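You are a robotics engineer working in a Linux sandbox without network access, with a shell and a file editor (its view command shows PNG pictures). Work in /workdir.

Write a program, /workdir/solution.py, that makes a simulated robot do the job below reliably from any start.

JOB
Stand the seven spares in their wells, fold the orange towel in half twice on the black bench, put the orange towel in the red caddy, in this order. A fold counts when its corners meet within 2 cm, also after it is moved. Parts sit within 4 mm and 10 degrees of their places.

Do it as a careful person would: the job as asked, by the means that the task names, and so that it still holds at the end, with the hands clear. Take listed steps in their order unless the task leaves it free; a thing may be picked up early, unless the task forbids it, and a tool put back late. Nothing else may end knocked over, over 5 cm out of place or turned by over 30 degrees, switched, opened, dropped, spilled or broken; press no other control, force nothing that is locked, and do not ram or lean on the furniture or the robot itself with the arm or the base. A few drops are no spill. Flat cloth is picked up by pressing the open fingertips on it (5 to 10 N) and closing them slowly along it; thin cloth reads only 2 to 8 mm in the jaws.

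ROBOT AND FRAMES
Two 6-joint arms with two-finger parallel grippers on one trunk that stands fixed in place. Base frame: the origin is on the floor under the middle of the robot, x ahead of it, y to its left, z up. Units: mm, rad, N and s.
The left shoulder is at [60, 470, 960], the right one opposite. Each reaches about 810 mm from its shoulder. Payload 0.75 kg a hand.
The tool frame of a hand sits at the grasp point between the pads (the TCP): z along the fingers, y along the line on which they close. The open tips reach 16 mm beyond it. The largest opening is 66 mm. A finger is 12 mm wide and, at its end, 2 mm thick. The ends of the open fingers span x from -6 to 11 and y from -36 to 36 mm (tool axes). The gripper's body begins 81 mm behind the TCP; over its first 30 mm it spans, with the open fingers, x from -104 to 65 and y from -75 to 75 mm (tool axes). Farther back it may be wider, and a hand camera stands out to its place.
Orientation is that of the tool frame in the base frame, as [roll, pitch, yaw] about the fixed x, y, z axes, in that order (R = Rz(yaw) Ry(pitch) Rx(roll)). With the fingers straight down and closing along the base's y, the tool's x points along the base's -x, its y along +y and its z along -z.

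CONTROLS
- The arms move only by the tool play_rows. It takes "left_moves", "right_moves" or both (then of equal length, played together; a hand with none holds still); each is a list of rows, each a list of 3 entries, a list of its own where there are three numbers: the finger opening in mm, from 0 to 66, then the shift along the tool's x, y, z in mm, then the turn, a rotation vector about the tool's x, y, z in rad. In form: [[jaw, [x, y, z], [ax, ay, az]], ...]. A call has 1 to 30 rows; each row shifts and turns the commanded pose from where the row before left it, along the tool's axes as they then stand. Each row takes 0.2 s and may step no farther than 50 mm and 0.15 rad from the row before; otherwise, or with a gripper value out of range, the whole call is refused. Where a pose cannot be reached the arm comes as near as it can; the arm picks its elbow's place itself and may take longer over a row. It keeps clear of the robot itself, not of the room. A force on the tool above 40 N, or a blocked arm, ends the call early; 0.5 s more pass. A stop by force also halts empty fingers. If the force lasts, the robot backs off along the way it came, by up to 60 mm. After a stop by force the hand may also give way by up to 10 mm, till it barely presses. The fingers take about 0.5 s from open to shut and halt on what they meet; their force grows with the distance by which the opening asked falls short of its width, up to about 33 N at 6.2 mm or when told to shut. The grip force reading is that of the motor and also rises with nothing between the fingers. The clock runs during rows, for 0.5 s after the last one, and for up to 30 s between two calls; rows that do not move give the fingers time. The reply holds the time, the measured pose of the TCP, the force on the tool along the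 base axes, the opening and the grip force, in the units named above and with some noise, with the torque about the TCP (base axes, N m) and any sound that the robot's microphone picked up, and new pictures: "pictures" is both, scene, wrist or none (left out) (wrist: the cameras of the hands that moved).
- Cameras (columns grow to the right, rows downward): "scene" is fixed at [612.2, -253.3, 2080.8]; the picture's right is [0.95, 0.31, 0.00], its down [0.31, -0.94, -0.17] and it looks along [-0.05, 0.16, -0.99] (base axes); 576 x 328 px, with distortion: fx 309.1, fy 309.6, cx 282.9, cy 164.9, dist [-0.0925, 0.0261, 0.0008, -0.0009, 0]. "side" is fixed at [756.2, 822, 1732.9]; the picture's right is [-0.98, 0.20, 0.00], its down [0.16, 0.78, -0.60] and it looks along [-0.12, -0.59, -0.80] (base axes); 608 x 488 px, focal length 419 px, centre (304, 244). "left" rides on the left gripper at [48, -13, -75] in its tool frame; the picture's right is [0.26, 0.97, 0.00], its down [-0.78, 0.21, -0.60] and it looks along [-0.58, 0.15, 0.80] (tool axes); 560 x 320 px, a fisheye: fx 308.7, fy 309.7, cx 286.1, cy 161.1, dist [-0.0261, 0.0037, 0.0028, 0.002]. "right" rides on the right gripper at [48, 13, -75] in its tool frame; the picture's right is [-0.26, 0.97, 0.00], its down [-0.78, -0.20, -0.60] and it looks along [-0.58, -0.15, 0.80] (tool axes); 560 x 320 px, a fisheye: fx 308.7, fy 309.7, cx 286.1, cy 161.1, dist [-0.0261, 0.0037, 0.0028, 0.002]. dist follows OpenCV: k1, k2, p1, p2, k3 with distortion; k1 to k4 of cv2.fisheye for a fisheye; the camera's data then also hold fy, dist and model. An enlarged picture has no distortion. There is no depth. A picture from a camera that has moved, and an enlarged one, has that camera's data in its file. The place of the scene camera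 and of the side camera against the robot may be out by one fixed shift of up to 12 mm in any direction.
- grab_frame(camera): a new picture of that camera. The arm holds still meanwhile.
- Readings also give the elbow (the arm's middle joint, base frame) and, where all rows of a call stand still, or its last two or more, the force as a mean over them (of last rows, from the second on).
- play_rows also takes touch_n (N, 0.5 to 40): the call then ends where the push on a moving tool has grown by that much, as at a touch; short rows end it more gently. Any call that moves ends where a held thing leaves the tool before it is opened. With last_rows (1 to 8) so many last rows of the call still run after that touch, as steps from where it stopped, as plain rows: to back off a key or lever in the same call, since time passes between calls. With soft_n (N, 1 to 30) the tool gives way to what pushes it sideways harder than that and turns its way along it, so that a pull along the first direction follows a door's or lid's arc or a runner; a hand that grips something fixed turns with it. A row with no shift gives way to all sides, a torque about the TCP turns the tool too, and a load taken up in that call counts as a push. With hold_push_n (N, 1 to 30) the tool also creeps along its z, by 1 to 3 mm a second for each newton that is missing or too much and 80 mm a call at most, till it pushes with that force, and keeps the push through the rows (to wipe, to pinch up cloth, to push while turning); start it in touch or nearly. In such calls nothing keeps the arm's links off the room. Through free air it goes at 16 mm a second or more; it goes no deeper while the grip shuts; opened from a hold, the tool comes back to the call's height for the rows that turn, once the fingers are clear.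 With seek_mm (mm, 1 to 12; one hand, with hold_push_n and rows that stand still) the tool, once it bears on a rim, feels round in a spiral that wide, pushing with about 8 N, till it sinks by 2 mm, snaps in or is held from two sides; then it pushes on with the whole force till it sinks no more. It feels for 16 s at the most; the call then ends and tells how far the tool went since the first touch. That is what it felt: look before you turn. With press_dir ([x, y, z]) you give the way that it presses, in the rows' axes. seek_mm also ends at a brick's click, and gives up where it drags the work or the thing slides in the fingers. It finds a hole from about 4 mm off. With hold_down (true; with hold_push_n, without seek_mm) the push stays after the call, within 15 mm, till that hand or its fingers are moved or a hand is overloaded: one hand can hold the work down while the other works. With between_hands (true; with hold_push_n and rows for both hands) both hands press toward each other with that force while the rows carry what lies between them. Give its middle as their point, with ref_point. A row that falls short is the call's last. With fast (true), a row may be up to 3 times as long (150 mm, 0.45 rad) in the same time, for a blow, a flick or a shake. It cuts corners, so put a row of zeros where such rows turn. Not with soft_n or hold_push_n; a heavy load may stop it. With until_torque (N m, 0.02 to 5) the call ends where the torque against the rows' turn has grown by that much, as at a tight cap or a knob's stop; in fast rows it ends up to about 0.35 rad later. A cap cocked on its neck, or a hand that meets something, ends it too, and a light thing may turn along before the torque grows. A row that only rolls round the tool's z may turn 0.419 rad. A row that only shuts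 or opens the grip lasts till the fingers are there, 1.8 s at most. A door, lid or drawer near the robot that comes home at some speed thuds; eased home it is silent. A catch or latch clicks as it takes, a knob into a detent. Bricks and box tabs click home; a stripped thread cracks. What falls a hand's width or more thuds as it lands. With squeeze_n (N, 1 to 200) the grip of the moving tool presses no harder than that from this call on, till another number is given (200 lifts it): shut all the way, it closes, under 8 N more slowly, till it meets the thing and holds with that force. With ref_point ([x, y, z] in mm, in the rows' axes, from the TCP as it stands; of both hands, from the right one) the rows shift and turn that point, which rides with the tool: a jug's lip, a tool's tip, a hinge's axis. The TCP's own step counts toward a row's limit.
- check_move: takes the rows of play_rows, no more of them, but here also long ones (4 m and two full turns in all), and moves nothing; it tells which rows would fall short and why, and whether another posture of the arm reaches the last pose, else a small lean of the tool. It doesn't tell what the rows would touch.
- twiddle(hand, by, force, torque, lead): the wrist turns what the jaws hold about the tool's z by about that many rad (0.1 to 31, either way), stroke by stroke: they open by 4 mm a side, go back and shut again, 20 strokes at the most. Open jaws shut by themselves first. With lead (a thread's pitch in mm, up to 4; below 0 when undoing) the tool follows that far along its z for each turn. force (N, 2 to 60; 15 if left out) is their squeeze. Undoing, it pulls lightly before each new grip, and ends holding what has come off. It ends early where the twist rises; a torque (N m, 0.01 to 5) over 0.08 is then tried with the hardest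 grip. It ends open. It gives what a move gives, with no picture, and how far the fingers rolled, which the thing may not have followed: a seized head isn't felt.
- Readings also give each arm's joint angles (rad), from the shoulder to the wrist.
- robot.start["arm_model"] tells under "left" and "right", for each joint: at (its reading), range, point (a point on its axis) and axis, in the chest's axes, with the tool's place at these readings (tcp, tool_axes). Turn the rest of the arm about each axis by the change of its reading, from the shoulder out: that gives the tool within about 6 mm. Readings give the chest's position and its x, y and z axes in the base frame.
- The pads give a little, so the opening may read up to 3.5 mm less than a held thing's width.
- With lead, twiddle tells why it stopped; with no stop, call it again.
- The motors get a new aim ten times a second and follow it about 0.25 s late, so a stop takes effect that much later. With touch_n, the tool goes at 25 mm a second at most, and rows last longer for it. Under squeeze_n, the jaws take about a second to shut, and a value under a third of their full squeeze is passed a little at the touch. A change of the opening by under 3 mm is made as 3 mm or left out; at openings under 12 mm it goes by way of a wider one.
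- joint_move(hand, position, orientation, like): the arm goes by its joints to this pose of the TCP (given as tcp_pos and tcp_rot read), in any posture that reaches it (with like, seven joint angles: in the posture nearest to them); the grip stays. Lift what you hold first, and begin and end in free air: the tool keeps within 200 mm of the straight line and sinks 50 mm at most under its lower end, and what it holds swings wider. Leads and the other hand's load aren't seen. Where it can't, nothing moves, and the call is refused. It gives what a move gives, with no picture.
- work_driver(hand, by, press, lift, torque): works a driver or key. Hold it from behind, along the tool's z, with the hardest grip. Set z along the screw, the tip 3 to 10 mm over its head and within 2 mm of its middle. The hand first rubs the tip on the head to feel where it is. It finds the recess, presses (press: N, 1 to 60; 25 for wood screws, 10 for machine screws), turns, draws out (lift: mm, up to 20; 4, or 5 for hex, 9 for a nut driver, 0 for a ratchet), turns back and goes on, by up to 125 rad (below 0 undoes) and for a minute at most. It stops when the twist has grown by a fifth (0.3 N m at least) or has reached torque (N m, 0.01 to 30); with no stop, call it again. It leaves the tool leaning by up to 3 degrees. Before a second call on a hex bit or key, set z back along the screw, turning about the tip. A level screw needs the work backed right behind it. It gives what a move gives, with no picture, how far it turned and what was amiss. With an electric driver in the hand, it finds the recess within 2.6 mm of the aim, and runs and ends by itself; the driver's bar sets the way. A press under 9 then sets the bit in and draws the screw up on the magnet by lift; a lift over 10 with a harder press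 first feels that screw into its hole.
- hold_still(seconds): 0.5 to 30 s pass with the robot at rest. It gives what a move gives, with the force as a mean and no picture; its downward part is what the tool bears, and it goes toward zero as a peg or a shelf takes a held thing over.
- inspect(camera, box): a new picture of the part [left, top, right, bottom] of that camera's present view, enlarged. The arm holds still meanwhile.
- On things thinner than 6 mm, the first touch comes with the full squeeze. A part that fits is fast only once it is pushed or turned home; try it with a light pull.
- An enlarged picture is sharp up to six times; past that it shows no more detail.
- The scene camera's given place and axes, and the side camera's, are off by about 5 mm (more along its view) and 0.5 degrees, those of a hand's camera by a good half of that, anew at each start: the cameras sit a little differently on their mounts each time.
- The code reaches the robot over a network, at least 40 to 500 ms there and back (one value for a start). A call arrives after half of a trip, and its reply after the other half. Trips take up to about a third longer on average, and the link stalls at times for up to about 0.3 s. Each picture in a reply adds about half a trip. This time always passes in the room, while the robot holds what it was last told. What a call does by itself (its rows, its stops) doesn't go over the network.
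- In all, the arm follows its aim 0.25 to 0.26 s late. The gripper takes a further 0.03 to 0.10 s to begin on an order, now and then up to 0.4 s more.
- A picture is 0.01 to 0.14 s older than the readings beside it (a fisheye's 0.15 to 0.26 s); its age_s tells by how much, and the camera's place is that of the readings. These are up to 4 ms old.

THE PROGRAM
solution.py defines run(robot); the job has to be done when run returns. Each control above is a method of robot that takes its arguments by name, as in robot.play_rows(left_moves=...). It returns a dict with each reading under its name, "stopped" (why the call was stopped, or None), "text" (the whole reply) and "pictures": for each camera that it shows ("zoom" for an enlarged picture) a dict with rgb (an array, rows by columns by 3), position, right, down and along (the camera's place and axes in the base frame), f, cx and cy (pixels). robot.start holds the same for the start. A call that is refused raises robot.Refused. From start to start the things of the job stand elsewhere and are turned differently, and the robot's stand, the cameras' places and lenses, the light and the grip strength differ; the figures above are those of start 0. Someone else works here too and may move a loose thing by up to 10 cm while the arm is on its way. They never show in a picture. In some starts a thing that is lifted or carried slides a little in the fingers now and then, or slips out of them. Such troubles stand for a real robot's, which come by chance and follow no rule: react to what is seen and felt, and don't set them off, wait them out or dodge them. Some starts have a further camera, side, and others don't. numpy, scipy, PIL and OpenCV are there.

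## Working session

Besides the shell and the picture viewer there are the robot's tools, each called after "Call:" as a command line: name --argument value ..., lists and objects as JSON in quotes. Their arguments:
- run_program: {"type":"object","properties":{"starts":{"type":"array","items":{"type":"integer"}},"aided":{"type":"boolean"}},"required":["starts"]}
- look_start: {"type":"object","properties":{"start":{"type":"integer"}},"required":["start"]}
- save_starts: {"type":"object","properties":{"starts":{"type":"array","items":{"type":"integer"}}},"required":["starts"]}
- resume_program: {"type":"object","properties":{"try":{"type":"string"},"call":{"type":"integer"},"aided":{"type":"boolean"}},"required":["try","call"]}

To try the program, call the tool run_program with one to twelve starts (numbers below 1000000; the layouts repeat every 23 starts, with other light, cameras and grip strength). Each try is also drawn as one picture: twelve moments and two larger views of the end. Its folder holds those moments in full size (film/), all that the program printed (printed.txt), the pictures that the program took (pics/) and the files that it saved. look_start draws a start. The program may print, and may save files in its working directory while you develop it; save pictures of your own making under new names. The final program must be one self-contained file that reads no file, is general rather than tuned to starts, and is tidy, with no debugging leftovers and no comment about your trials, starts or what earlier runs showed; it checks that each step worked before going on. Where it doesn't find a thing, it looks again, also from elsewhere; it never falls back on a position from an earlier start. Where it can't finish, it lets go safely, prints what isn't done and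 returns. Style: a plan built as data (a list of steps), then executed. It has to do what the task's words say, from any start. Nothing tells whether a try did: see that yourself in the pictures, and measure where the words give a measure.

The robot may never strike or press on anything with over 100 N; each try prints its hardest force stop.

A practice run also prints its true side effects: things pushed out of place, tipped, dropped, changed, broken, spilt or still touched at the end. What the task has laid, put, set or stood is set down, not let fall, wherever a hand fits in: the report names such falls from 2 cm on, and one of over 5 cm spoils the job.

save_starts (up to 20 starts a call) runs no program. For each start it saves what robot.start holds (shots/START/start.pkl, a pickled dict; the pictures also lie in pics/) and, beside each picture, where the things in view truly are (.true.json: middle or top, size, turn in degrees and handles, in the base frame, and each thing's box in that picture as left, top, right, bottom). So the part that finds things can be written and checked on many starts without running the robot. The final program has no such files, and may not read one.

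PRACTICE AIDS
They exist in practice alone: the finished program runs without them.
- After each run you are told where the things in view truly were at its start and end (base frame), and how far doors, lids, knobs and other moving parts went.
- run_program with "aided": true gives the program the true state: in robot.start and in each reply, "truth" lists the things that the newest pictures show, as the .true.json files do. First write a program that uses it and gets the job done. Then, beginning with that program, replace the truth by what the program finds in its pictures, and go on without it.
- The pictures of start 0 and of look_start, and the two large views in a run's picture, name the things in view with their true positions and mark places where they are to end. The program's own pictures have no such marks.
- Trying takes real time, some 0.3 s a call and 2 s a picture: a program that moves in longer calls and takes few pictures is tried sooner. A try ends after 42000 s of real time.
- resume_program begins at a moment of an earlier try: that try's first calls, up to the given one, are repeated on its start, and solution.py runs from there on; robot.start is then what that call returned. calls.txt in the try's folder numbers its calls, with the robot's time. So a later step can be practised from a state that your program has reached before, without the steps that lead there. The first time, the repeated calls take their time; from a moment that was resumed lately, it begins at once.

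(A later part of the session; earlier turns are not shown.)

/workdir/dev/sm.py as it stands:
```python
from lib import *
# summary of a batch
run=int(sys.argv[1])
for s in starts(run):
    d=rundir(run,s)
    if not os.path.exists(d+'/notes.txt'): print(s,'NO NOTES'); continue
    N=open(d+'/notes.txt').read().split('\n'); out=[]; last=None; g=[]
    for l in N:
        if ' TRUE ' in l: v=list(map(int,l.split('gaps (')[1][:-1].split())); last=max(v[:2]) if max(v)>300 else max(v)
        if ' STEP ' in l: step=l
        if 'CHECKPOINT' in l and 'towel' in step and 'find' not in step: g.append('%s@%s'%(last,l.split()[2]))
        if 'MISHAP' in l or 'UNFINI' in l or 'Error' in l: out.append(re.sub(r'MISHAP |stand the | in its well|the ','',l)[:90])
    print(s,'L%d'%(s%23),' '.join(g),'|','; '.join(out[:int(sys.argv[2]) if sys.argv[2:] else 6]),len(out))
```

Call:
run_program --starts '[5,50,121,122,125,127,131,133,129]' --aided true

```text
start 5: the program ran to its end; ended at 1410 s after 806 calls; force stops 0; side effects: none; picture: runs/060_start5/film.png
truly, at the start (base frame, mm): grease pot middle [325.0, 302.0, 762.0], turned -62.0 degrees; small descaler bottle middle [519.0, 427.0, 780.0], turned -102.0 degrees; yellow thermostat carton middle [279.0, 387.0, 773.0], turned 71.0 degrees; drain valve middle [569.0, 349.0, 766.0], turned -110.0 degrees; anode rod middle [440.0, 438.0, 786.0], turned -76.0 degrees; sealant stick middle [526.0, 491.0, 774.0], turned 84.0 degrees; blue lamp carton middle [648.0, 123.0, 765.0], turned -68.0 degrees; orange towel middle [436.0, 16.0, 742.0], its own corners [[312.0, -186.0, 741.0], [564.0, -180.0, 743.0], [554.0, 217.0, 741.0], [310.0, 213.0, 741.0]], 97% lying open; black bench top [534.0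, -29.0, 738.0], turned -94.0 degrees; red caddy top [372.0, -415.0, 742.0], turned -94.0 degrees; red caddy middle [375.0, -379.0, 753.0], turned -94.0 degrees
truly, at the end (base frame, mm): grease pot middle [521.0, -278.0, 766.0], turned -126.0 degrees; small descaler bottle middle [467.0, -274.0, 784.0], turned 104.0 degrees; yellow thermostat carton middle [420.0, -271.0, 777.0], turned -94.0 degrees; drain valve middle [374.0, -268.0, 770.0], turned 142.0 degrees; anode rod middle [329.0, -264.0, 790.0], turned -169.0 degrees; sealant stick middle [288.0, -262.0, 779.0], turned -25.0 degrees; blue lamp carton middle [252.0, -258.0, 782.0], turned -4.0 degrees; orange towel middle [396.0, 107.0, 749.0], its own corners [[326.0, 24.0, 746.0], [333.0, 19.0, 741.0], [318.0, 32.0, 756.0], [314.0, 18.0, 752.0]], 28% lying open; black bench top [534.0, -29.0, 738.0], turned -94.0 degrees; red caddy top [372.0, -415.0, 742.0], turned -94.0 degrees; red caddy middle [375.0, -379.0, 753.0], turned -94.0 degrees
While trying to check that all spares stand in their wells: the lamp carton lies otherwise than it seemed
While trying to check that all spares stand in their wells: the lamp carton lies otherwise than it seemed
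While trying to check that all spares stand in their wells: the lamp carton lies otherwise than it seemed
While trying to fold the towel in half across: the towel's ends don't meet
UNFINISHED fold the towel in half across the towel doesn't lie in half

start 50: the program ran to its end; ended at 1012 s after 651 calls; force stops 0; side effects: none; picture: runs/060_start50/film.png
truly, at the start (base frame, mm): grease pot middle [420.0, 323.0, 755.0], turned 46.0 degrees; small descaler bottle middle [289.0, 490.0, 773.0], turned 40.0 degrees; yellow thermostat carton middle [391.0, 439.0, 766.0], turned 123.0 degrees; drain valve middle [294.0, 571.0, 759.0], turned 87.0 degrees; anode rod middle [275.0, 391.0, 780.0], turned -94.0 degrees; sealant stick middle [702.0, 420.0, 767.0], turned -34.0 degrees; blue lamp carton middle [571.0, 434.0, 759.0], turned 19.0 degrees; orange towel middle [449.0, 48.0, 736.0], its own corners [[339.0, -162.0, 734.0], [591.0, -139.0, 736.0], [554.0, 257.0, 734.0], [311.0, 236.0, 734.0]], 97% lying open; black bench top [588.0, 26.0, 731.0], turned -89.0 degrees; red caddy top [460.0, -372.0, 735.0], turned -89.0 degrees; red caddy middle [459.0, -336.0, 746.0], turned -89.0 degrees
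truly, at the end (base frame, mm): grease pot middle [597.0, -222.0, 759.0], turned -39.0 degrees; small descaler bottle middle [543.0, -223.0, 777.0], turned 22.0 degrees; yellow thermostat carton middle [494.0, -223.0, 770.0], turned -89.0 degrees; drain valve middle [448.0, -224.0, 763.0], turned -90.0 degrees; anode rod middle [404.0, -225.0, 784.0], turned -70.0 degrees; sealant stick middle [360.0, -225.0, 771.0], turned -126.0 degrees; blue lamp carton middle [317.0, -227.0, 763.0], turned -89.0 degrees; orange towel middle [457.0, -366.0, 748.0], its own corners [[357.0, -328.0, 743.0], [355.0, -331.0, 738.0], [357.0, -324.0, 755.0], [345.0, -337.0, 755.0]], 26% lying open; black bench top [588.0, 26.0, 731.0], turned -89.0 degrees; red caddy top [460.0, -372.0, 735.0], turned -89.0 degrees

start 121: the program ran to its end; ended at 870 s after 618 calls; force stops 0; side effects: none; picture: runs/060_start121/film.png
truly, at the start (base frame, mm): grease pot middle [499.0, 285.0, 767.0], turned 77.0 degrees; small descaler bottle middle [423.0, 320.0, 785.0], turned -180.0 degrees; yellow thermostat carton middle [712.0, 208.0, 778.0], turned -84.0 degrees; drain valve middle [441.0, 455.0, 771.0], turned -147.0 degrees; anode rod middle [312.0, 341.0, 791.0], turned -107.0 degrees; sealant stick middle [575.0, 544.0, 779.0], turned 19.0 degrees; blue lamp carton middle [388.0, 443.0, 770.0], turned 57.0 degrees; orange towel middle [418.0, 7.0, 747.0], its own corners [[288.0, -191.0, 746.0], [541.0, -193.0, 748.0], [543.0, 205.0, 746.0], [299.0, 208.0, 746.0]], 97% lying open; black bench top [586.0, -19.0, 743.0], turned -94.0 degrees; red caddy top [425.0, -405.0, 747.0], turned -94.0 degrees; red caddy middle [428.0, -369.0, 758.0], turned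 -94.0 degrees
truly, at the end (base frame, mm): grease pot middle [574.0, -268.0, 771.0], turned -1.0 degrees; small descaler bottle middle [521.0, -263.0, 789.0], turned 117.0 degrees; yellow thermostat carton middle [474.0, -260.0, 782.0], turned -94.0 degrees; drain valve middle [427.0, -257.0, 775.0], turned 87.0 degrees; anode rod middle [381.0, -255.0, 795.0], turned -168.0 degrees; sealant stick middle [339.0, -251.0, 783.0], turned -74.0 degrees; blue lamp carton middle [294.0, -249.0, 774.0], turned -5.0 degrees; orange towel middle [391.0, 113.0, 754.0], its own corners [[317.0, 35.0, 751.0], [320.0, 31.0, 746.0], [310.0, 40.0, 762.0], [311.0, 32.0, 757.0]], 27% lying open; black bench top [586.0, -19.0, 743.0], turned -94.0 degrees; red caddy top [425.0, -405.0, 747.0], turned -94.0 degrees; red caddy middle [428.0, -369.0, 758.0], turned -94.0 degrees
UNFINISHED put the towel in the caddy the towel isn't folded

start 122: the program ran to its end; ended at 1043 s after 744 calls; force stops 0; side effects: none; picture: runs/060_start122/film.png
truly, at the start (base frame, mm): grease pot middle [394.0, 276.0, 774.0], turned 18.0 degrees; small descaler bottle middle [441.0, 398.0, 792.0], turned 7.0 degrees; yellow thermostat carton middle [599.0, 276.0, 785.0], turned -148.0 degrees; drain valve middle [595.0, 352.0, 778.0], turned -19.0 degrees; anode rod middle [381.0, 449.0, 798.0], turned -53.0 degrees; sealant stick middle [328.0, 491.0, 786.0], turned 149.0 degrees; blue lamp carton middle [569.0, 403.0, 777.0], turned 153.0 degrees; orange towel middle [449.0, 17.0, 754.0], its own corners [[331.0, -188.0, 753.0], [583.0, -175.0, 755.0], [562.0, 222.0, 753.0], [318.0, 210.0, 753.0]], 97% lying open; black bench top [574.0, -6.0, 750.0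], turned -92.0 degrees; red caddy top [428.0, -398.0, 754.0], turned -92.0 degrees; red caddy middle [429.0, -362.0, 765.0], turned -92.0 degrees
truly, at the end (base frame, mm): grease pot middle [572.0, -254.0, 778.0], turned -36.0 degrees; small descaler bottle middle [518.0, -252.0, 796.0], turned -83.0 degrees; yellow thermostat carton middle [471.0, -250.0, 789.0], turned 88.0 degrees; drain valve middle [424.0, -249.0, 782.0], turned -63.0 degrees; anode rod middle [378.0, -248.0, 802.0], turned -113.0 degrees; sealant stick middle [336.0, -247.0, 790.0], turned 59.0 degrees; blue lamp carton middle [292.0, -246.0, 781.0], turned -2.0 degrees; orange towel middle [427.0, -394.0, 765.0], its own corners [[331.0, -348.0, 763.0], [326.0, -350.0, 757.0], [332.0, -342.0, 774.0], [325.0, -346.0, 769.0]], 27% lying open; black bench top [574.0, -6.0, 750.0], turned -92.0 degrees; red caddy top [428.0, -397.0, 754.0], turned -92.0 degrees; red caddy middle [429.0, -361.0, 765.0], turned -92.0 degrees
While trying to stand the grease pot in its well: the left hand lost its hold
While trying to stand the grease pot in its well: the grease pot lies otherwise than it seemed

start 125: the program ran to its end; ended at 1040 s after 651 calls; force stops 0; side effects: none; picture: runs/060_start125/film.png
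truly, at the start (base frame, mm): grease pot middle [331.0, 346.0, 758.0], turned 78.0 degrees; small descaler bottle middle [394.0, 554.0, 776.0], turned -109.0 degrees; yellow thermostat carton middle [540.0, 447.0, 769.0], turned -114.0 degrees; drain valve middle [315.0, 418.0, 762.0], turned -159.0 degrees; anode rod middle [503.0, 359.0, 783.0], turned -93.0 degrees; sealant stick middle [426.0, 327.0, 770.0], turned 92.0 degrees; blue lamp carton middle [445.0, 471.0, 762.0], turned 170.0 degrees; orange towel middle [454.0, 78.0, 739.0], its own corners [[359.0, -140.0, 737.0], [609.0, -99.0, 739.0], [543.0, 294.0, 737.0], [302.0, 255.0, 737.0]], 97% lying open; black bench top [628.0, 54.0, 734.0], turned -84.0 degrees; red caddy top [535.0, -354.0, 738.0], turned -84.0 degrees; red caddy middle [531.0, -318.0, 749.0], turned -84.0 degrees
truly, at the end (base frame, mm): grease pot middle [658.0, -194.0, 762.0], turned 23.0 degrees; small descaler bottle middle [606.0, -199.0, 780.0], turned 137.0 degrees; yellow thermostat carton middle [559.0, -204.0, 773.0], turned 96.0 degrees; drain valve middle [512.0, -209.0, 766.0], turned 72.0 degrees; anode rod middle [467.0, -212.0, 787.0], turned -148.0 degrees; sealant stick middle [424.0, -217.0, 774.0], turned 38.0 degrees; blue lamp carton middle [381.0, -222.0, 766.0], turned 96.0 degrees; orange towel middle [530.0, -351.0, 750.0], its own corners [[428.0, -311.0, 747.0], [426.0, -311.0, 741.0], [434.0, -314.0, 761.0], [422.0, -319.0, 754.0]], 26% lying open; black bench top [628.0, 54.0, 734.0], turned -84.0 degrees; red caddy top [535.0, -354.0, 738.0], turned -84.0 degrees

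start 127: the program ran to its end; ended at 967 s after 620 calls; force stops 0; side effects: none; picture: runs/060_start127/film.png
truly, at the start (base frame, mm): grease pot middle [695.0, 418.0, 761.0], turned -14.0 degrees; small descaler bottle middle [304.0, 258.0, 779.0], turned -155.0 degrees; yellow thermostat carton middle [543.0, 450.0, 772.0], turned -68.0 degrees; drain valve middle [341.0, 362.0, 765.0], turned 165.0 degrees; anode rod middle [501.0, 248.0, 785.0], turned -63.0 degrees; sealant stick middle [453.0, 283.0, 773.0], turned -33.0 degrees; blue lamp carton middle [443.0, 368.0, 764.0], turned -78.0 degrees; orange towel middle [395.0, -3.0, 741.0], its own corners [[258.0, -196.0, 740.0], [511.0, -207.0, 742.0], [526.0, 191.0, 740.0], [282.0, 201.0, 740.0]], 97% lying open; black bench top [569.0, -67.0, 737.0], turned -96.0 degrees; red caddy top [391.0, -446.0, 741.0], turned -96.0 degrees; red caddy middle [395.0, -410.0, 752.0], turned -96.0 degrees
truly, at the end (base frame, mm): grease pot middle [546.0, -314.0, 765.0], turned -110.0 degrees; small descaler bottle middle [493.0, -309.0, 783.0], turned 153.0 degrees; yellow thermostat carton middle [445.0, -305.0, 776.0], turned 84.0 degrees; drain valve middle [399.0, -300.0, 769.0], turned 84.0 degrees; anode rod middle [354.0, -295.0, 789.0], turned -129.0 degrees; sealant stick middle [312.0, -289.0, 777.0], turned -100.0 degrees; blue lamp carton middle [267.0, -285.0, 768.0], turned 174.0 degrees; orange towel middle [391.0, 105.0, 749.0], its own corners [[315.0, 32.0, 744.0], [323.0, 24.0, 740.0], [311.0, 38.0, 775.0], [309.0, 35.0, 749.0]], 27% lying open; black bench top [569.0, -67.0, 737.0], turned -96.0 degrees; red caddy top [391.0, -446.0, 741.0], turned -96.0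 degrees; red caddy middle [395.0, -410.0, 752.0], turned -96.0 degrees
While trying to put the towel in the caddy: the towel is out of the right arm's reach
While trying to put the towel in the caddy: the towel is out of the right arm's reach
While trying to put the towel in the caddy: the towel is out of the right arm's reach
While trying to put the towel in the caddy: the towel is out of the right arm's reach
While trying to put the towel in the caddy: the towel is out of the right arm's reach
UNFINISHED put the towel in the caddy it went wrong 5 times

start 131: the program ran to its end; ended at 955 s after 591 calls; force stops 0; side effects: none; picture: runs/060_start131/film.png
truly, at the start (base frame, mm): grease pot middle [525.0, 412.0, 763.0], turned 21.0 degrees; small descaler bottle middle [476.0, 337.0, 781.0], turned 155.0 degrees; yellow thermostat carton middle [586.0, 277.0, 774.0], turned 13.0 degrees; drain valve middle [336.0, 286.0, 767.0], turned -19.0 degrees; anode rod middle [385.0, 355.0, 788.0], turned -59.0 degrees; sealant stick middle [492.0, 263.0, 775.0], turned -97.0 degrees; blue lamp carton middle [386.0, 251.0, 767.0], turned -53.0 degrees; orange towel middle [482.0, -49.0, 744.0], its own corners [[363.0, -254.0, 742.0], [616.0, -241.0, 745.0], [596.0, 156.0, 742.0], [352.0, 145.0, 742.0]], 97% lying open; black bench top [612.0, -85.0, 739.0], turned -94.0 degrees; red caddy top [450.0, -470.0, 743.0], turned -94.0 degrees
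truly, at the end (base frame, mm): grease pot middle [599.0, -335.0, 767.0], turned -43.0 degrees; small descaler bottle middle [546.0, -329.0, 785.0], turned 167.0 degrees; yellow thermostat carton middle [498.0, -327.0, 778.0], turned -95.0 degrees; drain valve middle [452.0, -323.0, 771.0], turned -119.0 degrees; anode rod middle [406.0, -320.0, 792.0], turned -138.0 degrees; sealant stick middle [364.0, -318.0, 779.0], turned -112.0 degrees; blue lamp carton middle [320.0, -315.0, 771.0], turned 176.0 degrees; orange towel middle [404.0, 111.0, 751.0], its own corners [[332.0, 32.0, 747.0], [336.0, 31.0, 742.0], [329.0, 34.0, 759.0], [329.0, 24.0, 755.0]], 27% lying open; black bench top [612.0, -85.0, 739.0], turned -94.0 degrees; red caddy top [450.0, -470.0, 743.0], turned -94.0 degrees; red caddy middle [453.0, -434.0, 754.0], turned -94.0 degrees
While trying to put the towel in the caddy: the towel is out of the right arm's reach
While trying to put the towel in the caddy: the towel is out of the right arm's reach
While trying to put the towel in the caddy: the towel is out of the right arm's reach
While trying to put the towel in the caddy: the towel is out of the right arm's reach
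While trying to put the towel in the caddy: the towel is out of the right arm's reach
UNFINISHED put the towel in the caddy it went wrong 5 times

start 133: the program ran to its end; ended at 877 s after 598 calls; force stops 0; side effects: none; picture: runs/060_start133/film.png
truly, at the start (base frame, mm): grease pot middle [275.0, 309.0, 763.0], turned 30.0 degrees; small descaler bottle middle [410.0, 282.0, 781.0], turned -123.0 degrees; yellow thermostat carton middle [614.0, 379.0, 774.0], turned 113.0 degrees; drain valve middle [499.0, 349.0, 767.0], turned 36.0 degrees; anode rod middle [373.0, 412.0, 788.0], turned -57.0 degrees; sealant stick middle [589.0, 477.0, 775.0], turned -57.0 degrees; blue lamp carton middle [559.0, 413.0, 767.0], turned -156.0 degrees; orange towel middle [461.0, 39.0, 744.0], its own corners [[296.0, -131.0, 742.0], [544.0, -180.0, 744.0], [621.0, 210.0, 742.0], [381.0, 258.0, 742.0]], 97% lying open; black bench top [568.0, -21.0, 739.0], turned -94.0 degrees; red caddy top [407.0, -407.0, 743.0], turned -94.0 degrees; red caddy middle [409.0, -371.0, 754.0], turned -94.0 degrees
truly, at the end (base frame, mm): grease pot middle [556.0, -269.0, 767.0], turned -3.0 degrees; small descaler bottle middle [502.0, -266.0, 785.0], turned 167.0 degrees; yellow thermostat carton middle [456.0, -263.0, 778.0], turned 86.0 degrees; drain valve middle [408.0, -261.0, 771.0], turned -57.0 degrees; anode rod middle [364.0, -256.0, 792.0], turned -127.0 degrees; sealant stick middle [321.0, -254.0, 779.0], turned -133.0 degrees; blue lamp carton middle [276.0, -252.0, 771.0], turned 86.0 degrees; orange towel middle [393.0, 111.0, 751.0], its own corners [[319.0, 34.0, 747.0], [322.0, 28.0, 742.0], [317.0, 44.0, 778.0], [315.0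, 34.0, 753.0]], 27% lying open; black bench top [568.0, -21.0, 739.0], turned -94.0 degrees; red caddy top [407.0, -407.0, 743.0], turned -94.0 degrees; red caddy middle [410.0, -371.0, 754.0], turned -94.0 degrees
While trying to put the towel in the caddy: the towel is out of the right arm's reach
While trying to put the towel in the caddy: the towel is out of the right arm's reach
While trying to put the towel in the caddy: the towel is out of the right arm's reach
While trying to put the towel in the caddy: the towel is out of the right arm's reach
While trying to put the towel in the caddy: the towel is out of the right arm's reach
UNFINISHED put the towel in the caddy it went wrong 5 times

start 129: the program ran to its end; ended at 1029 s after 600 calls; force stops 0; side effects: none; picture: runs/060_start129/film.png
truly, at the start (base frame, mm): grease pot middle [398.0, 328.0, 764.0], turned 32.0 degrees; small descaler bottle middle [536.0, 499.0, 782.0], turned 172.0 degrees; yellow thermostat carton middle [472.0, 599.0, 775.0], turned 177.0 degrees; drain valve middle [461.0, 368.0, 768.0], turned 48.0 degrees; anode rod middle [294.0, 340.0, 789.0], turned -89.0 degrees; sealant stick middle [619.0, 225.0, 776.0], turned 8.0 degrees; blue lamp carton middle [447.0, 537.0, 768.0], turned 163.0 degrees; orange towel middle [422.0, 102.0, 745.0], its own corners [[328.0, -115.0, 743.0], [577.0, -74.0, 745.0], [511.0, 318.0, 743.0], [270.0, 279.0, 743.0]], 96% lying open; black bench top [619.0, 60.0, 740.0], turned -83.0 degrees; red caddy top [530.0, -349.0, 744.0], turned -83.0 degrees; red caddy middle [526.0, -313.0, 755.0], turned -83.0 degrees
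truly, at the end (base frame, mm): grease pot middle [651.0, -186.0, 768.0], turned -22.0 degrees; small descaler bottle middle [598.0, -193.0, 786.0], turned 74.0 degrees; yellow thermostat carton middle [551.0, -199.0, 779.0], turned 98.0 degrees; drain valve middle [504.0, -203.0, 772.0], turned -21.0 degrees; anode rod middle [459.0, -209.0, 793.0], turned -113.0 degrees; sealant stick middle [416.0, -213.0, 780.0], turned -62.0 degrees; blue lamp carton middle [372.0, -219.0, 772.0], turned 97.0 degrees; orange towel middle [363.0, 135.0, 752.0], its own corners [[304.0, 43.0, 749.0], [307.0, 45.0, 743.0], [301.0, 45.0, 760.0], [297.0, 37.0, 755.0]], 28% lying open; black bench top [619.0, 60.0, 740.0], turned -83.0 degrees; red caddy top [530.0, -348.0, 744.0], turned -83.0 degrees
While trying to fold the towel in half across: the towel's ends don't meet
UNFINISHED fold the towel in half across the towel doesn't lie in half
```

```bash
cd /workdir/dev; python3 sm.py 60
```

```text
5 L5 5@775 | [544] check that all spares stand in their wells lamp carton lies otherwise than it seemed; [571] check that all spares stand in their wells lamp carton lies otherwise than it seemed; [598] check that all spares stand in their wells lamp carton lies otherwise than it seemed; [802] fold towel in half across towel's ends don't meet; [806] UNFINISHED towel doesn't lie in half 5
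50 L4 8@544 19@571 16@584 20@616 18@651 |  0
121 L6 5@575 15@602 13@615 | [618] UNFINISHED towel isn't folded 1
122 L7 5@670 16@697 16@699 13@731 10@744 | [68] grease pot left hand lost its hold; [99] grease pot grease pot lies otherwise than it seemed 2
125 L10 4@544 16@571 10@584 13@616 13@651 |  0
127 L12 7@543 21@570 18@583 | [588] put towel in caddy towel is out of right arm's reach; [596] put towel in caddy towel is out of right arm's reach; [604] put towel in caddy towel is out of right arm's reach; [612] put towel in caddy towel is out of right arm's reach; [620] put towel in caddy towel is out of right arm's reach; [620] UNFINISHED it went wrong 5 times 6
129 L14 5@569 | [596] fold towel in half across towel's ends don't meet; [600] UNFINISHED towel doesn't lie in half 2
131 L16 10@514 17@541 10@554 | [559] put towel in caddy towel is out of right arm's reach; [567] put towel in caddy towel is out of right arm's reach; [575] put towel in caddy towel is out of right arm's reach; [583] put towel in caddy towel is out of right arm's reach; [591] put towel in caddy towel is out of right arm's reach; [591] UNFINISHED it went wrong 5 times 6
133 L18 4@521 17@548 17@561 | [566] put towel in caddy towel is out of right arm's reach; [574] put towel in caddy towel is out of right arm's reach; [582] put towel in caddy towel is out of right arm's reach; [590] put towel in caddy towel is out of right arm's reach; [598] put towel in caddy towel is out of right arm's reach; [598] UNFINISHED it went wrong 5 times 6
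```

```bash
cd /workdir && wc -l src/*.py && cat src/88_cloth_handling.py
```

```text
    15 src/00_head.py
   169 src/10_geometry.py
   147 src/20_edges.py
   103 src/30_caddy.py
   148 src/35_spares.py
   136 src/37_spotting.py
   165 src/38_cloth.py
    43 src/40_fingers.py
    62 src/50_kinematics.py
   127 src/60_survey.py
   312 src/70_rig.py
   148 src/80_scene.py
   138 src/82_stock.py
   128 src/84_hops.py
   308 src/86_handling.py
   150 src/88_cloth_handling.py
   168 src/90_towel.py
    43 src/95_plan.py
  2510 total
# ---------------------------------------------------------------- handling cloth

TIP = FINGER_SECTIONS[0, 0]
LEAST_CLOTH = 1.2  # the opening under which the jaws hold no cloth
PINCH_JAW, PINCH_PUSH = 50.0, 9.0
SCOOP_ROLL, CLAMP_ROLL = 0.95, 0.8
HANG = 0.1
GRIP_DEPTH, GRIP_INSET = 30.0, 38.0  # how far from a folded towel's end and from its open side the fingertips clamp it


def tips_at(point, facing, roll=0.0, pitch=0.0, aside=0.0):
    """The tool pose with the fingertips at a point, swung to the left of facing by roll and along it by pitch."""
    R = turn(facing * roll) @ hand_axes(heading(facing), facing * pitch)
    return Pose(point - R @ [0, aside, TIP] + UP * 5 * abs(math.sin(pitch)), R)


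def first_in_reach(arm, routes):
    """The first of these lists of poses that the arm takes with ease, or else the easiest."""
    routes = list(routes)
    eases = [min(arm.ease(*route), 0.05) for route in routes]
    note("reach", arm.name, int(np.argmax(eases)), max(eases)) if max(eases) < 0.05 else None
    if max(eases) < -0.05:
        raise Mishap(f"the towel is out of the {arm.name} arm's reach")
    return routes[int(np.argmax(eases))]


def rolled(arm, point, facing, roll):
    """The pose with the fingertips at a point that comes as near to this roll as the arm allows."""
    return first_in_reach(arm, ([tips_at(point, facing, roll + change)] for change in sorted(np.arange(-1, 1, 0.04), key=abs)))[0]


def end_borders(corners, inward):
    """The two sides at an end of the towel and that end itself, each as a line with the cloth to its left."""
    (near, far), across = corners, unit(corners[1] - corners[0])
    lines = (near + 100 * inward, near + 8 * inward), (far + 8 * inward, far + 100 * inward), (near + 8 * across, far - 8 * across)
    return [line[::int(np.sign(np.cross(across, inward)[2]))] for line in lines]


def find_end(view, corners, inward, thickness, reach):
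    """An end of the towel in a picture: its near and its far corner, given about where they are."""
    edges = [cloth_side(view, *line, thickness, reach) for line in end_borders(corners, inward)]
    if None in edges:
        raise Mishap("the towel isn't where it was seen")
    found = np.array([crossing(edge, edges[2]) for edge in edges[:2]])
    tag(what="end", corners=found)
    note("end", view.source[0], found[:, :2].ravel(), (found - corners)[:, :2].ravel())
    return found


def end_viewpoint(work, arm, corners, inward):
    """The pose from which the hand's camera sees an end of the towel best: unhidden, from close by and not from one side."""
    lens, middle, things, boxes = work.rig.lens(arm), corners.mean(axis=0), obstacles(work), hand_boxes(arm.jaw)
    lens.hidden = finger_shade(lens, arm.mount, arm.jaw, 6)
    border = np.array([np.linspace(*line, 8) for line in end_borders(corners, inward)])

    def merit(pose):
        lens.pose = pose * arm.mount
        away = lens.pose.p - middle
        if arm.ease(pose) < -0.05 or abs(arm.polar(pose)[5]) > 2.2 or clearance(work, arm, pose, boxes, things) < 24:
            return -np.inf
        gaps = np.arccos(np.max(unit(border - lens.pose.p) @ unit(things - lens.pose.p).T, axis=2)) * length(away)
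        seen = np.mean(in_sight(lens, lens.pixels(border), 20) & (gaps > 7), axis=1)
        return (min(arm.ease(pose), 0.05) * 10 + 2 * min(seen.min(), 0.75) + 0.3 * seen.mean() - length(away) / 800
                - 0.5 * abs(np.cross(inward, away)[2]) / away[2] + work.dither(0.04))

    return max((aimed(arm, middle + height * UP - back * way, middle + ahead * way)
                for way in map(level, heading(inward) + np.arange(20) * math.pi / 10)
                for height in (240, 300) for back in range(20, 300, 50) for ahead in (0, 60, 120)), key=merit)


def sight_end(work, arm, corners, inward, thickness):
    """Looks with the hand's camera where exactly an end of the towel is."""
    rig, arm.jaw = work.rig, OPEN
    rig.park(*[other for other in rig.arms if other is not arm])
    rig.swing(arm, end_viewpoint(work, arm, corners, inward), rest=2)
    return find_end(rig.look(arm), corners, inward, thickness, 16)


def pinch(work, goals):
    """Presses the open fingertips on the flat cloth at these poses and closes them slowly along it, till each hand holds it."""
    rig, arms = work.rig, list(goals)
    rig.follow({arm: arm.swing_to(arm.raised(goals[arm], 150)) for arm in arms})
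    for jaw in (PINCH_JAW, PINCH_JAW + 8, OPEN):
        for arm in arms:
            arm.jaw = jaw
        rig.lines({arm: [goals[arm].shifted(UP * 18)] for arm in arms}, rest=2)
        rig.settle({arm: goals[arm].shifted(UP * 18) for arm in arms}, 1.5, 2)
        rig.lines({arm: [arm.goal.shifted(-UP * 16)] for arm in arms}, 40.0, touching=True)
        rig.play({arm: [None] * 8 for arm in arms}, hold_push_n=PINCH_PUSH, squeeze_n=200)
        note("pressed", [(goals[arm].inverse() * arm.pose).p for arm in arms])
        jaws = [*np.arange(jaw, 0, -4), 0, 0, 0]
        rig.play({arm: [None] * len(jaws) for arm in arms}, jaws, hold_push_n=PINCH_PUSH)
        rig.grip(arms, 0.0)
        note("pinched", [((goals[arm].inverse() * arm.pose).p, arm.width) for arm in arms])
        rig.lines({arm: [goals[arm].shifted(UP * 20)] for arm in arms}, 50.0)
        arms = [arm for arm in arms if arm.width < LEAST_CLOTH]
        if not arms:
            break
    check_cloth(*goals)


def check_cloth(*arms):
    for arm in arms:
        if arm.width < LEAST_CLOTH:
            raise Mishap(f"the {arm.name} hand has no hold of the towel")
        arm.least_width = LEAST_CLOTH


def scoop(work, arm, near, far, inward):
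    """Slips a finger under the rounded fold at an end of the towel, slides it along that end and clamps all layers."""
    rig, facing, arm.jaw = work.rig, work.towel.across, OPEN
    side, grip = np.sign(np.cross(facing, inward)[2]), near + GRIP_INSET * unit(far - near)
    stops = [far - 7 * facing + depth * inward + height * UP for depth, height in ((-15, 150), (-15, 14), (-15, 3), (18, 0))]
    high, low, down, entered, under, clamp = first_in_reach(arm, (
        [tips_at(stop, facing, side * SCOOP_ROLL, pitch, -side * (OPEN / 2 + 1)) for stop in (*stops, grip + (GRIP_DEPTH - 4) * inward)]
        + [tips_at(grip + GRIP_DEPTH * inward + 12 * UP, facing, side * CLAMP_ROLL, pitch, -side * 3)]
        for pitch in np.arange(0, 0.5, 0.05)))
    rig.swing(arm, high)
    rig.line(arm, low)
    rig.line(arm, arm.goal.nudged(down.minus(arm.pose)), 40.0, touching=True)
    rig.press(arm, 2, 6)
    note("scoop down", arm.pose.p - down.p)
    rig.line(arm, arm.goal.shifted(at_height(entered.p - arm.pose.p, 0)), 50.0, touching=True, **arm.bearing_down(2))
    note("entered", arm.pose.p - entered.p)
    rig.lines({arm: [under.shifted(UP * 3 - 14 * facing - 12 * inward), under.shifted(UP * 3)]}, 60.0, touching=True)
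    note("scoop in", arm.pose.p - under.p)
    peek(work, arm)
    start, parts = arm.goal, np.minimum(np.arange(1, 11) / 8, 1)
    rig.play({arm: [arm.command(start.toward(clamp, min(1.1 * part, 1))) for part in parts]}, list(OPEN * (1 - parts)),
             squeeze_n=200)
    note("clamped", arm.pose.p - clamp.p, arm.width)
    peek(work, arm)
    check_cloth(arm)
    return at_height(arm.pose(TIP * UP) - near, 0)


def nudge_end(work, arm, edge, inward, depth):
    """Pushes the towel's edge in by this much with the flat side of the shut fingers."""
    rig, arm.jaw = work.rig, 0.0
    high, low, pushed = first_in_reach(arm, (
        [tips_at(edge + ahead * inward + height * UP, inward, 0, pitch) for ahead, height in ((-20, 130), (-20, 5), (depth - 5, 5))]
        for pitch in np.arange(0.1, 0.8, 0.04)))
    rig.swing(arm, high)
    rig.line(arm, low, 80.0)
    rig.line(arm, arm.goal.nudged(pushed.minus(arm.pose)), 25.0, rest=2, touching=True)
    note("squared", depth, arm.pose.p - pushed.p)
    peek(work, arm)
    rig.lines({arm: [low, high]})
```

```bash
cd /workdir && cat src/90_towel.py src/95_plan.py
```

```text
# ---------------------------------------------------------------- folding and stowing the towel

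OPEN_TOWEL, HALF_TOWEL, QUARTER_TOWEL = (400.0, 248.0), (395.0, 124.0), (200.0, 124.0)
PINCH_FROM_END = 27.0


def lies_as(towel, size):
    """Whether the towel's outline is a neat rectangle of about this length and width."""
    return abs(towel.length - size[0]) < 22 and np.all(np.abs(towel.widths - size[1]) < 18) and towel.misfit < 1500


def folding_place(work):
    """Where on the bench the middle of the first fold is to lie: between the arms and clear of the caddy."""
    top, between = work.top, np.mean([arm.link.shoulder for arm in work.arms], axis=0)
    place = at_height(between + 400 * top.across, work.bench)
    place += top.across * max((top.corners[0] - place) @ top.across + 180, 0)
    return place + top.along * max(between[1] + 10 - place[1], np.max((caddy_corners(work.caddy) - place) @ top.along) + 245)


def cloth_middle(work, middle):
    """Where to pinch for equal halves: toward wrinkles that hide cloth, and away from those that a finger would catch."""
    across, offsets = work.towel.across, np.arange(-100.0, 101, 10)
    wrinkles = work.roughness(middle + np.outer(offsets, across)) ** 3
    shift = wrinkles @ (offsets - 55 * np.sign(offsets)) / wrinkles.sum() / 7
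    note("wrinkle shift", shift)
    return middle + across * (np.clip(shift, -3, 3) + work.dither(1.0))


def fold_along(work):
    """Lifts the towel by its middle line, so that its halves hang together, and lays it down again."""
    rig, (left, right), across, along = work.rig, work.arms, work.top.across, work.top.along
    find_towel(work)
    towel = work.towel
    if lies_as(towel, HALF_TOWEL):
        return
    if not lies_as(towel, OPEN_TOWEL):
        raise Unfinished("the towel doesn't lie flat")
    signs, holds, routes = {left: -1, right: 1}, {}, {}
    for arm, corners in ((left, towel.corners[[3, 2]]), (right, towel.corners[:2])):
        inward = signs[arm] * towel.along
        holds[arm] = cloth_middle(work, sight_end(work, arm, corners, inward, CLOTH).mean(axis=0) + PINCH_FROM_END * inward)
    for arm, sign in signs.items():
        hold, inward = holds[arm], sign * towel.along
        end = folding_place(work) - sign * along * (length(holds[left] - holds[right]) / 2 + 5)
        routes[arm] = first_in_reach(arm, (
            [tips_at(hold + CLOTH * UP, inward, 0, pitch), tips_at(hold + 170 * UP - 3 * inward, inward, 0, pitch)]
            + [tips_at(end + ahead * across + height * UP, sign * along, sign * roll * part, pitch) for ahead, height, part in
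               ((-175, 155, 0), (-90, 70, 0.5), (-22, 14, 1), (0, 8, 1), (25, 25, 1), (25, 150, 0))]
            for pitch in np.arange(0, 1, 0.05) for roll in np.arange(0.6, -0.01, -0.1)))
    pinch(work, {arm: route[0] for arm, route in routes.items()})
    rig.lines({arm: route[1:2] for arm, route in routes.items()})
    note("up", left.width, right.width)
    rig.lines({arm: route[2:3] for arm, route in routes.items()})
    rig.lines({arm: route[3:6] for arm, route in routes.items()}, touching=True)
    rig.grip([left, right], 20.0)
    rig.lines({arm: route[6:] for arm, route in routes.items()})
    find_towel(work)
    if not lies_as(work.towel, HALF_TOWEL):
        raise Mishap("the towel's long edges don't meet")


def fold_across(work):
    """Takes the halved towel by its left end, draws it straight and lays that end on the other."""
    rig, arm, view = work.rig, work.arms[0], find_towel(work)
    towel, along, across = work.towel, work.towel.along, work.towel.across
    if lies_as(towel, QUARTER_TOWEL):
        return
    if not lies_as(towel, HALF_TOWEL):
        raise Unfinished("the towel doesn't lie in half")
    work.hem = np.ptp(border_and_stripe(view, towel.corners[3], -along, across, 2 * CLOTH))
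    near, far = sight_end(work, arm, towel.corners[[3, 2]], -along, 2 * CLOTH)
    grip = scoop(work, arm, near, far, -along)
    depth, inset = -grip @ along, grip @ across - 3
    room = np.max((caddy_corners(work.caddy) - towel.corners[0]) @ along) + 210
    drag = along * max(room, 20 - towel.corners[0, 1], 30)
    rig.line(arm, tips_at(near + grip + drag + 22 * across + 20 * UP, across, -0.7), 90.0)
    corners = towel.corners[:2] + drag
    near, far = find_end(rig.zoom(np.vstack([corners, corners + 90 * along]), margin=50), corners, along, 2 * CLOTH, 40)
    work.lower_end, end = near, near + inset * across
    route = first_in_reach(arm, (
        [tips_at(end + back * along + height * UP, across, roll, pitch) for back, height, roll in
         ((290, 100, -0.3), (200, 175, 0), (110, 100, 0), (depth + 12, 40, 0), (depth - 2, 20, 0), (-25, 36, 0), (0, 140, 0))]
        for pitch in np.arange(0, 0.6, 0.03)))
    rig.lines({arm: route[:3]})
    rig.lines({arm: route[3:5]}, 60.0, touching=True)
    note("laid", depth, inset, arm.pose.p - route[4].p, arm.width)
    peek(work, arm, 100)
    rig.grip([arm], 36.0)
    rig.line(arm, route[5], 40.0)
    rig.line(arm, route[6])
    find_towel(work)
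    if not lies_as(work.towel, QUARTER_TOWEL):
        raise Mishap("the towel's ends don't meet")


def in_caddy(work):
    """Whether all of the towel lies in the caddy's compartment."""
    corners = work.caddy.inverse()(work.towel.corners)[:, :2]
    return bool(np.all((corners > -CADDY_HALF - 4) & (corners < [CADDY_HALF[0] + 4, RACK_EDGE + 4])))


def open_corner(work):
    """The corner of the folded towel's outline at which its four corners meet, and the ways along and across from there."""
    towel = work.towel
    pointing = work.caddy.R @ [-1, 1, 0] if in_caddy(work) else -towel.along - towel.across
    corner = towel.corners[np.argmax(towel.corners @ pointing)] + UP * CADDY_FLOOR * in_caddy(work)
    return corner, *(axis * np.sign(axis @ (towel.middle - corner)) for axis in (towel.along, towel.across))


def stagger(work):
    """Looks by how much layers stand out beyond others at the folded towel's open end."""
    view = find_towel(work)
    corner, inward, aside = open_corner(work)
    border, stripe = border_and_stripe(view, corner, inward, aside, 4 * CLOTH)
    lower = border if in_caddy(work) else (work.lower_end - corner) @ inward
    note("stagger", stripe - work.hem - border, lower - border)
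    return max(stripe - work.hem, lower) - border


def square_corners(work):
    """Pushes layers that stand out at the folded towel's open end flush with the others."""
    for _ in range(3):
        excess = stagger(work)
        if excess < (6 if in_caddy(work) else 13):
            return
        corner, inward, aside = open_corner(work)
        arm, corners = rack_arm(work), np.array([corner, corner + aside * work.towel.widths.mean()])
        nudge_end(work, arm, sight_end(work, arm, corners, inward, 4 * CLOTH)[0] + 16 * aside, inward, min(excess + 5, 25))
    if stagger(work) > 17:
        raise Mishap("the towel's corners don't meet")


def stowing_route(work, arm):
    """Poses that bring the hanging towel over the caddy, lay it down toward the robot and draw the fingers off it."""
    ahead, facing, end = work.caddy.R[:, 0], -work.caddy.R[:, 1], work.caddy([-75, 20 - GRIP_INSET, CADDY_FLOOR])
    return [rolled(arm, end + x * ahead + height * UP, facing, roll) for x, height, roll in (
        (110, 305, HANG), (190, 200, HANG), (205, 160, 0.2), (140, 90, 0.5), (50, 25, 0.6), (0, 14, 0.6), (-48, 30, 0.1), (-48, 130, 0))]


def stow_towel(work):
    """Takes the folded towel by its open end, carries it over the spares and lays it in the caddy the same way up."""
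    rig, arm = work.rig, rack_arm(work)
    check_caddy(work)
    find_towel(work)
    towel, along, across = work.towel, work.towel.along, work.towel.across
    if not lies_as(towel, QUARTER_TOWEL):
        raise Unfinished("the towel isn't folded")
    if in_caddy(work):
        return
    route = stowing_route(work, arm)
    near, far = sight_end(work, arm, towel.corners[:2], along, 4 * CLOTH)
    grip = near + scoop(work, arm, near, far, along)
    rig.lines({arm: [rolled(arm, grip + ahead * along + height * UP, across, roll) for ahead, height, roll in
                     ((10, 30, 0.7), (80, 150, HANG), (80, 215, HANG))]}, 70.0)
    rig.follow({arm: arm.swing_to(rolled(arm, grip - 40 * along + 310 * UP, across, HANG), route[0])}, 110.0)
    peek(work, arm, 200)
    rig.lines({arm: route[1:4]}, 70.0)
    rig.lines({arm: route[4:6]}, 70.0, touching=True)
    peek(work, arm, 170)
    rig.grip([arm], 44.0)
    peek(work, arm, 170)
    rig.line(arm, route[6], 50.0)
    rig.line(arm, route[7])
    find_towel(work)
    if not (in_caddy(work) and lies_as(work.towel, QUARTER_TOWEL)):
        raise Mishap("the towel doesn't lie folded in the caddy")


# ---------------------------------------------------------------- the plan

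TRIES = 10
Step = collections.namedtuple("Step", "what action arguments", defaults=[()])

PLAN = [
    Step("find the red caddy", find_caddy),
    Step("find the bench and the towel", find_bench),
    Step("calibrate the arms by the caddy", calibrate_arms),
    *[Step(f"stand the {name} in its well", seat_spare, (name,)) for name in SPARES],
    Step("check that all spares stand in their wells", check_seats),
    Step("fold the towel in half along its length", fold_along),
    Step("fold the towel in half across", fold_across),
    Step("square the towel's corners", square_corners),
    Step("put the towel in the caddy", stow_towel),
    Step("square the towel's corners in the caddy", square_corners),
]


def carry_out(work, step):
    """Does a step; after a mishap, frees the hands and tries it again."""
    for work.attempt in range(TRIES):
        try:
            if work.attempt:
                free_hands(work)
            return step.action(work, *step.arguments)
        except (Mishap, work.rig.robot.Refused) as mishap:
            note("MISHAP", step.what, mishap)
            print(f"While trying to {step.what}: {mishap}")
    raise Unfinished(f"it went wrong {TRIES} times")


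def run(robot):
    work = Workplace(robot)
    for index, step in enumerate(PLAN):
        try:
            carry_out(work, step)
        except Unfinished as reason:
            print(f"Stopped: {reason}. Not done: {'; '.join(step.what for step in PLAN[index:])}.")
            return
    print("The job is done.")
```

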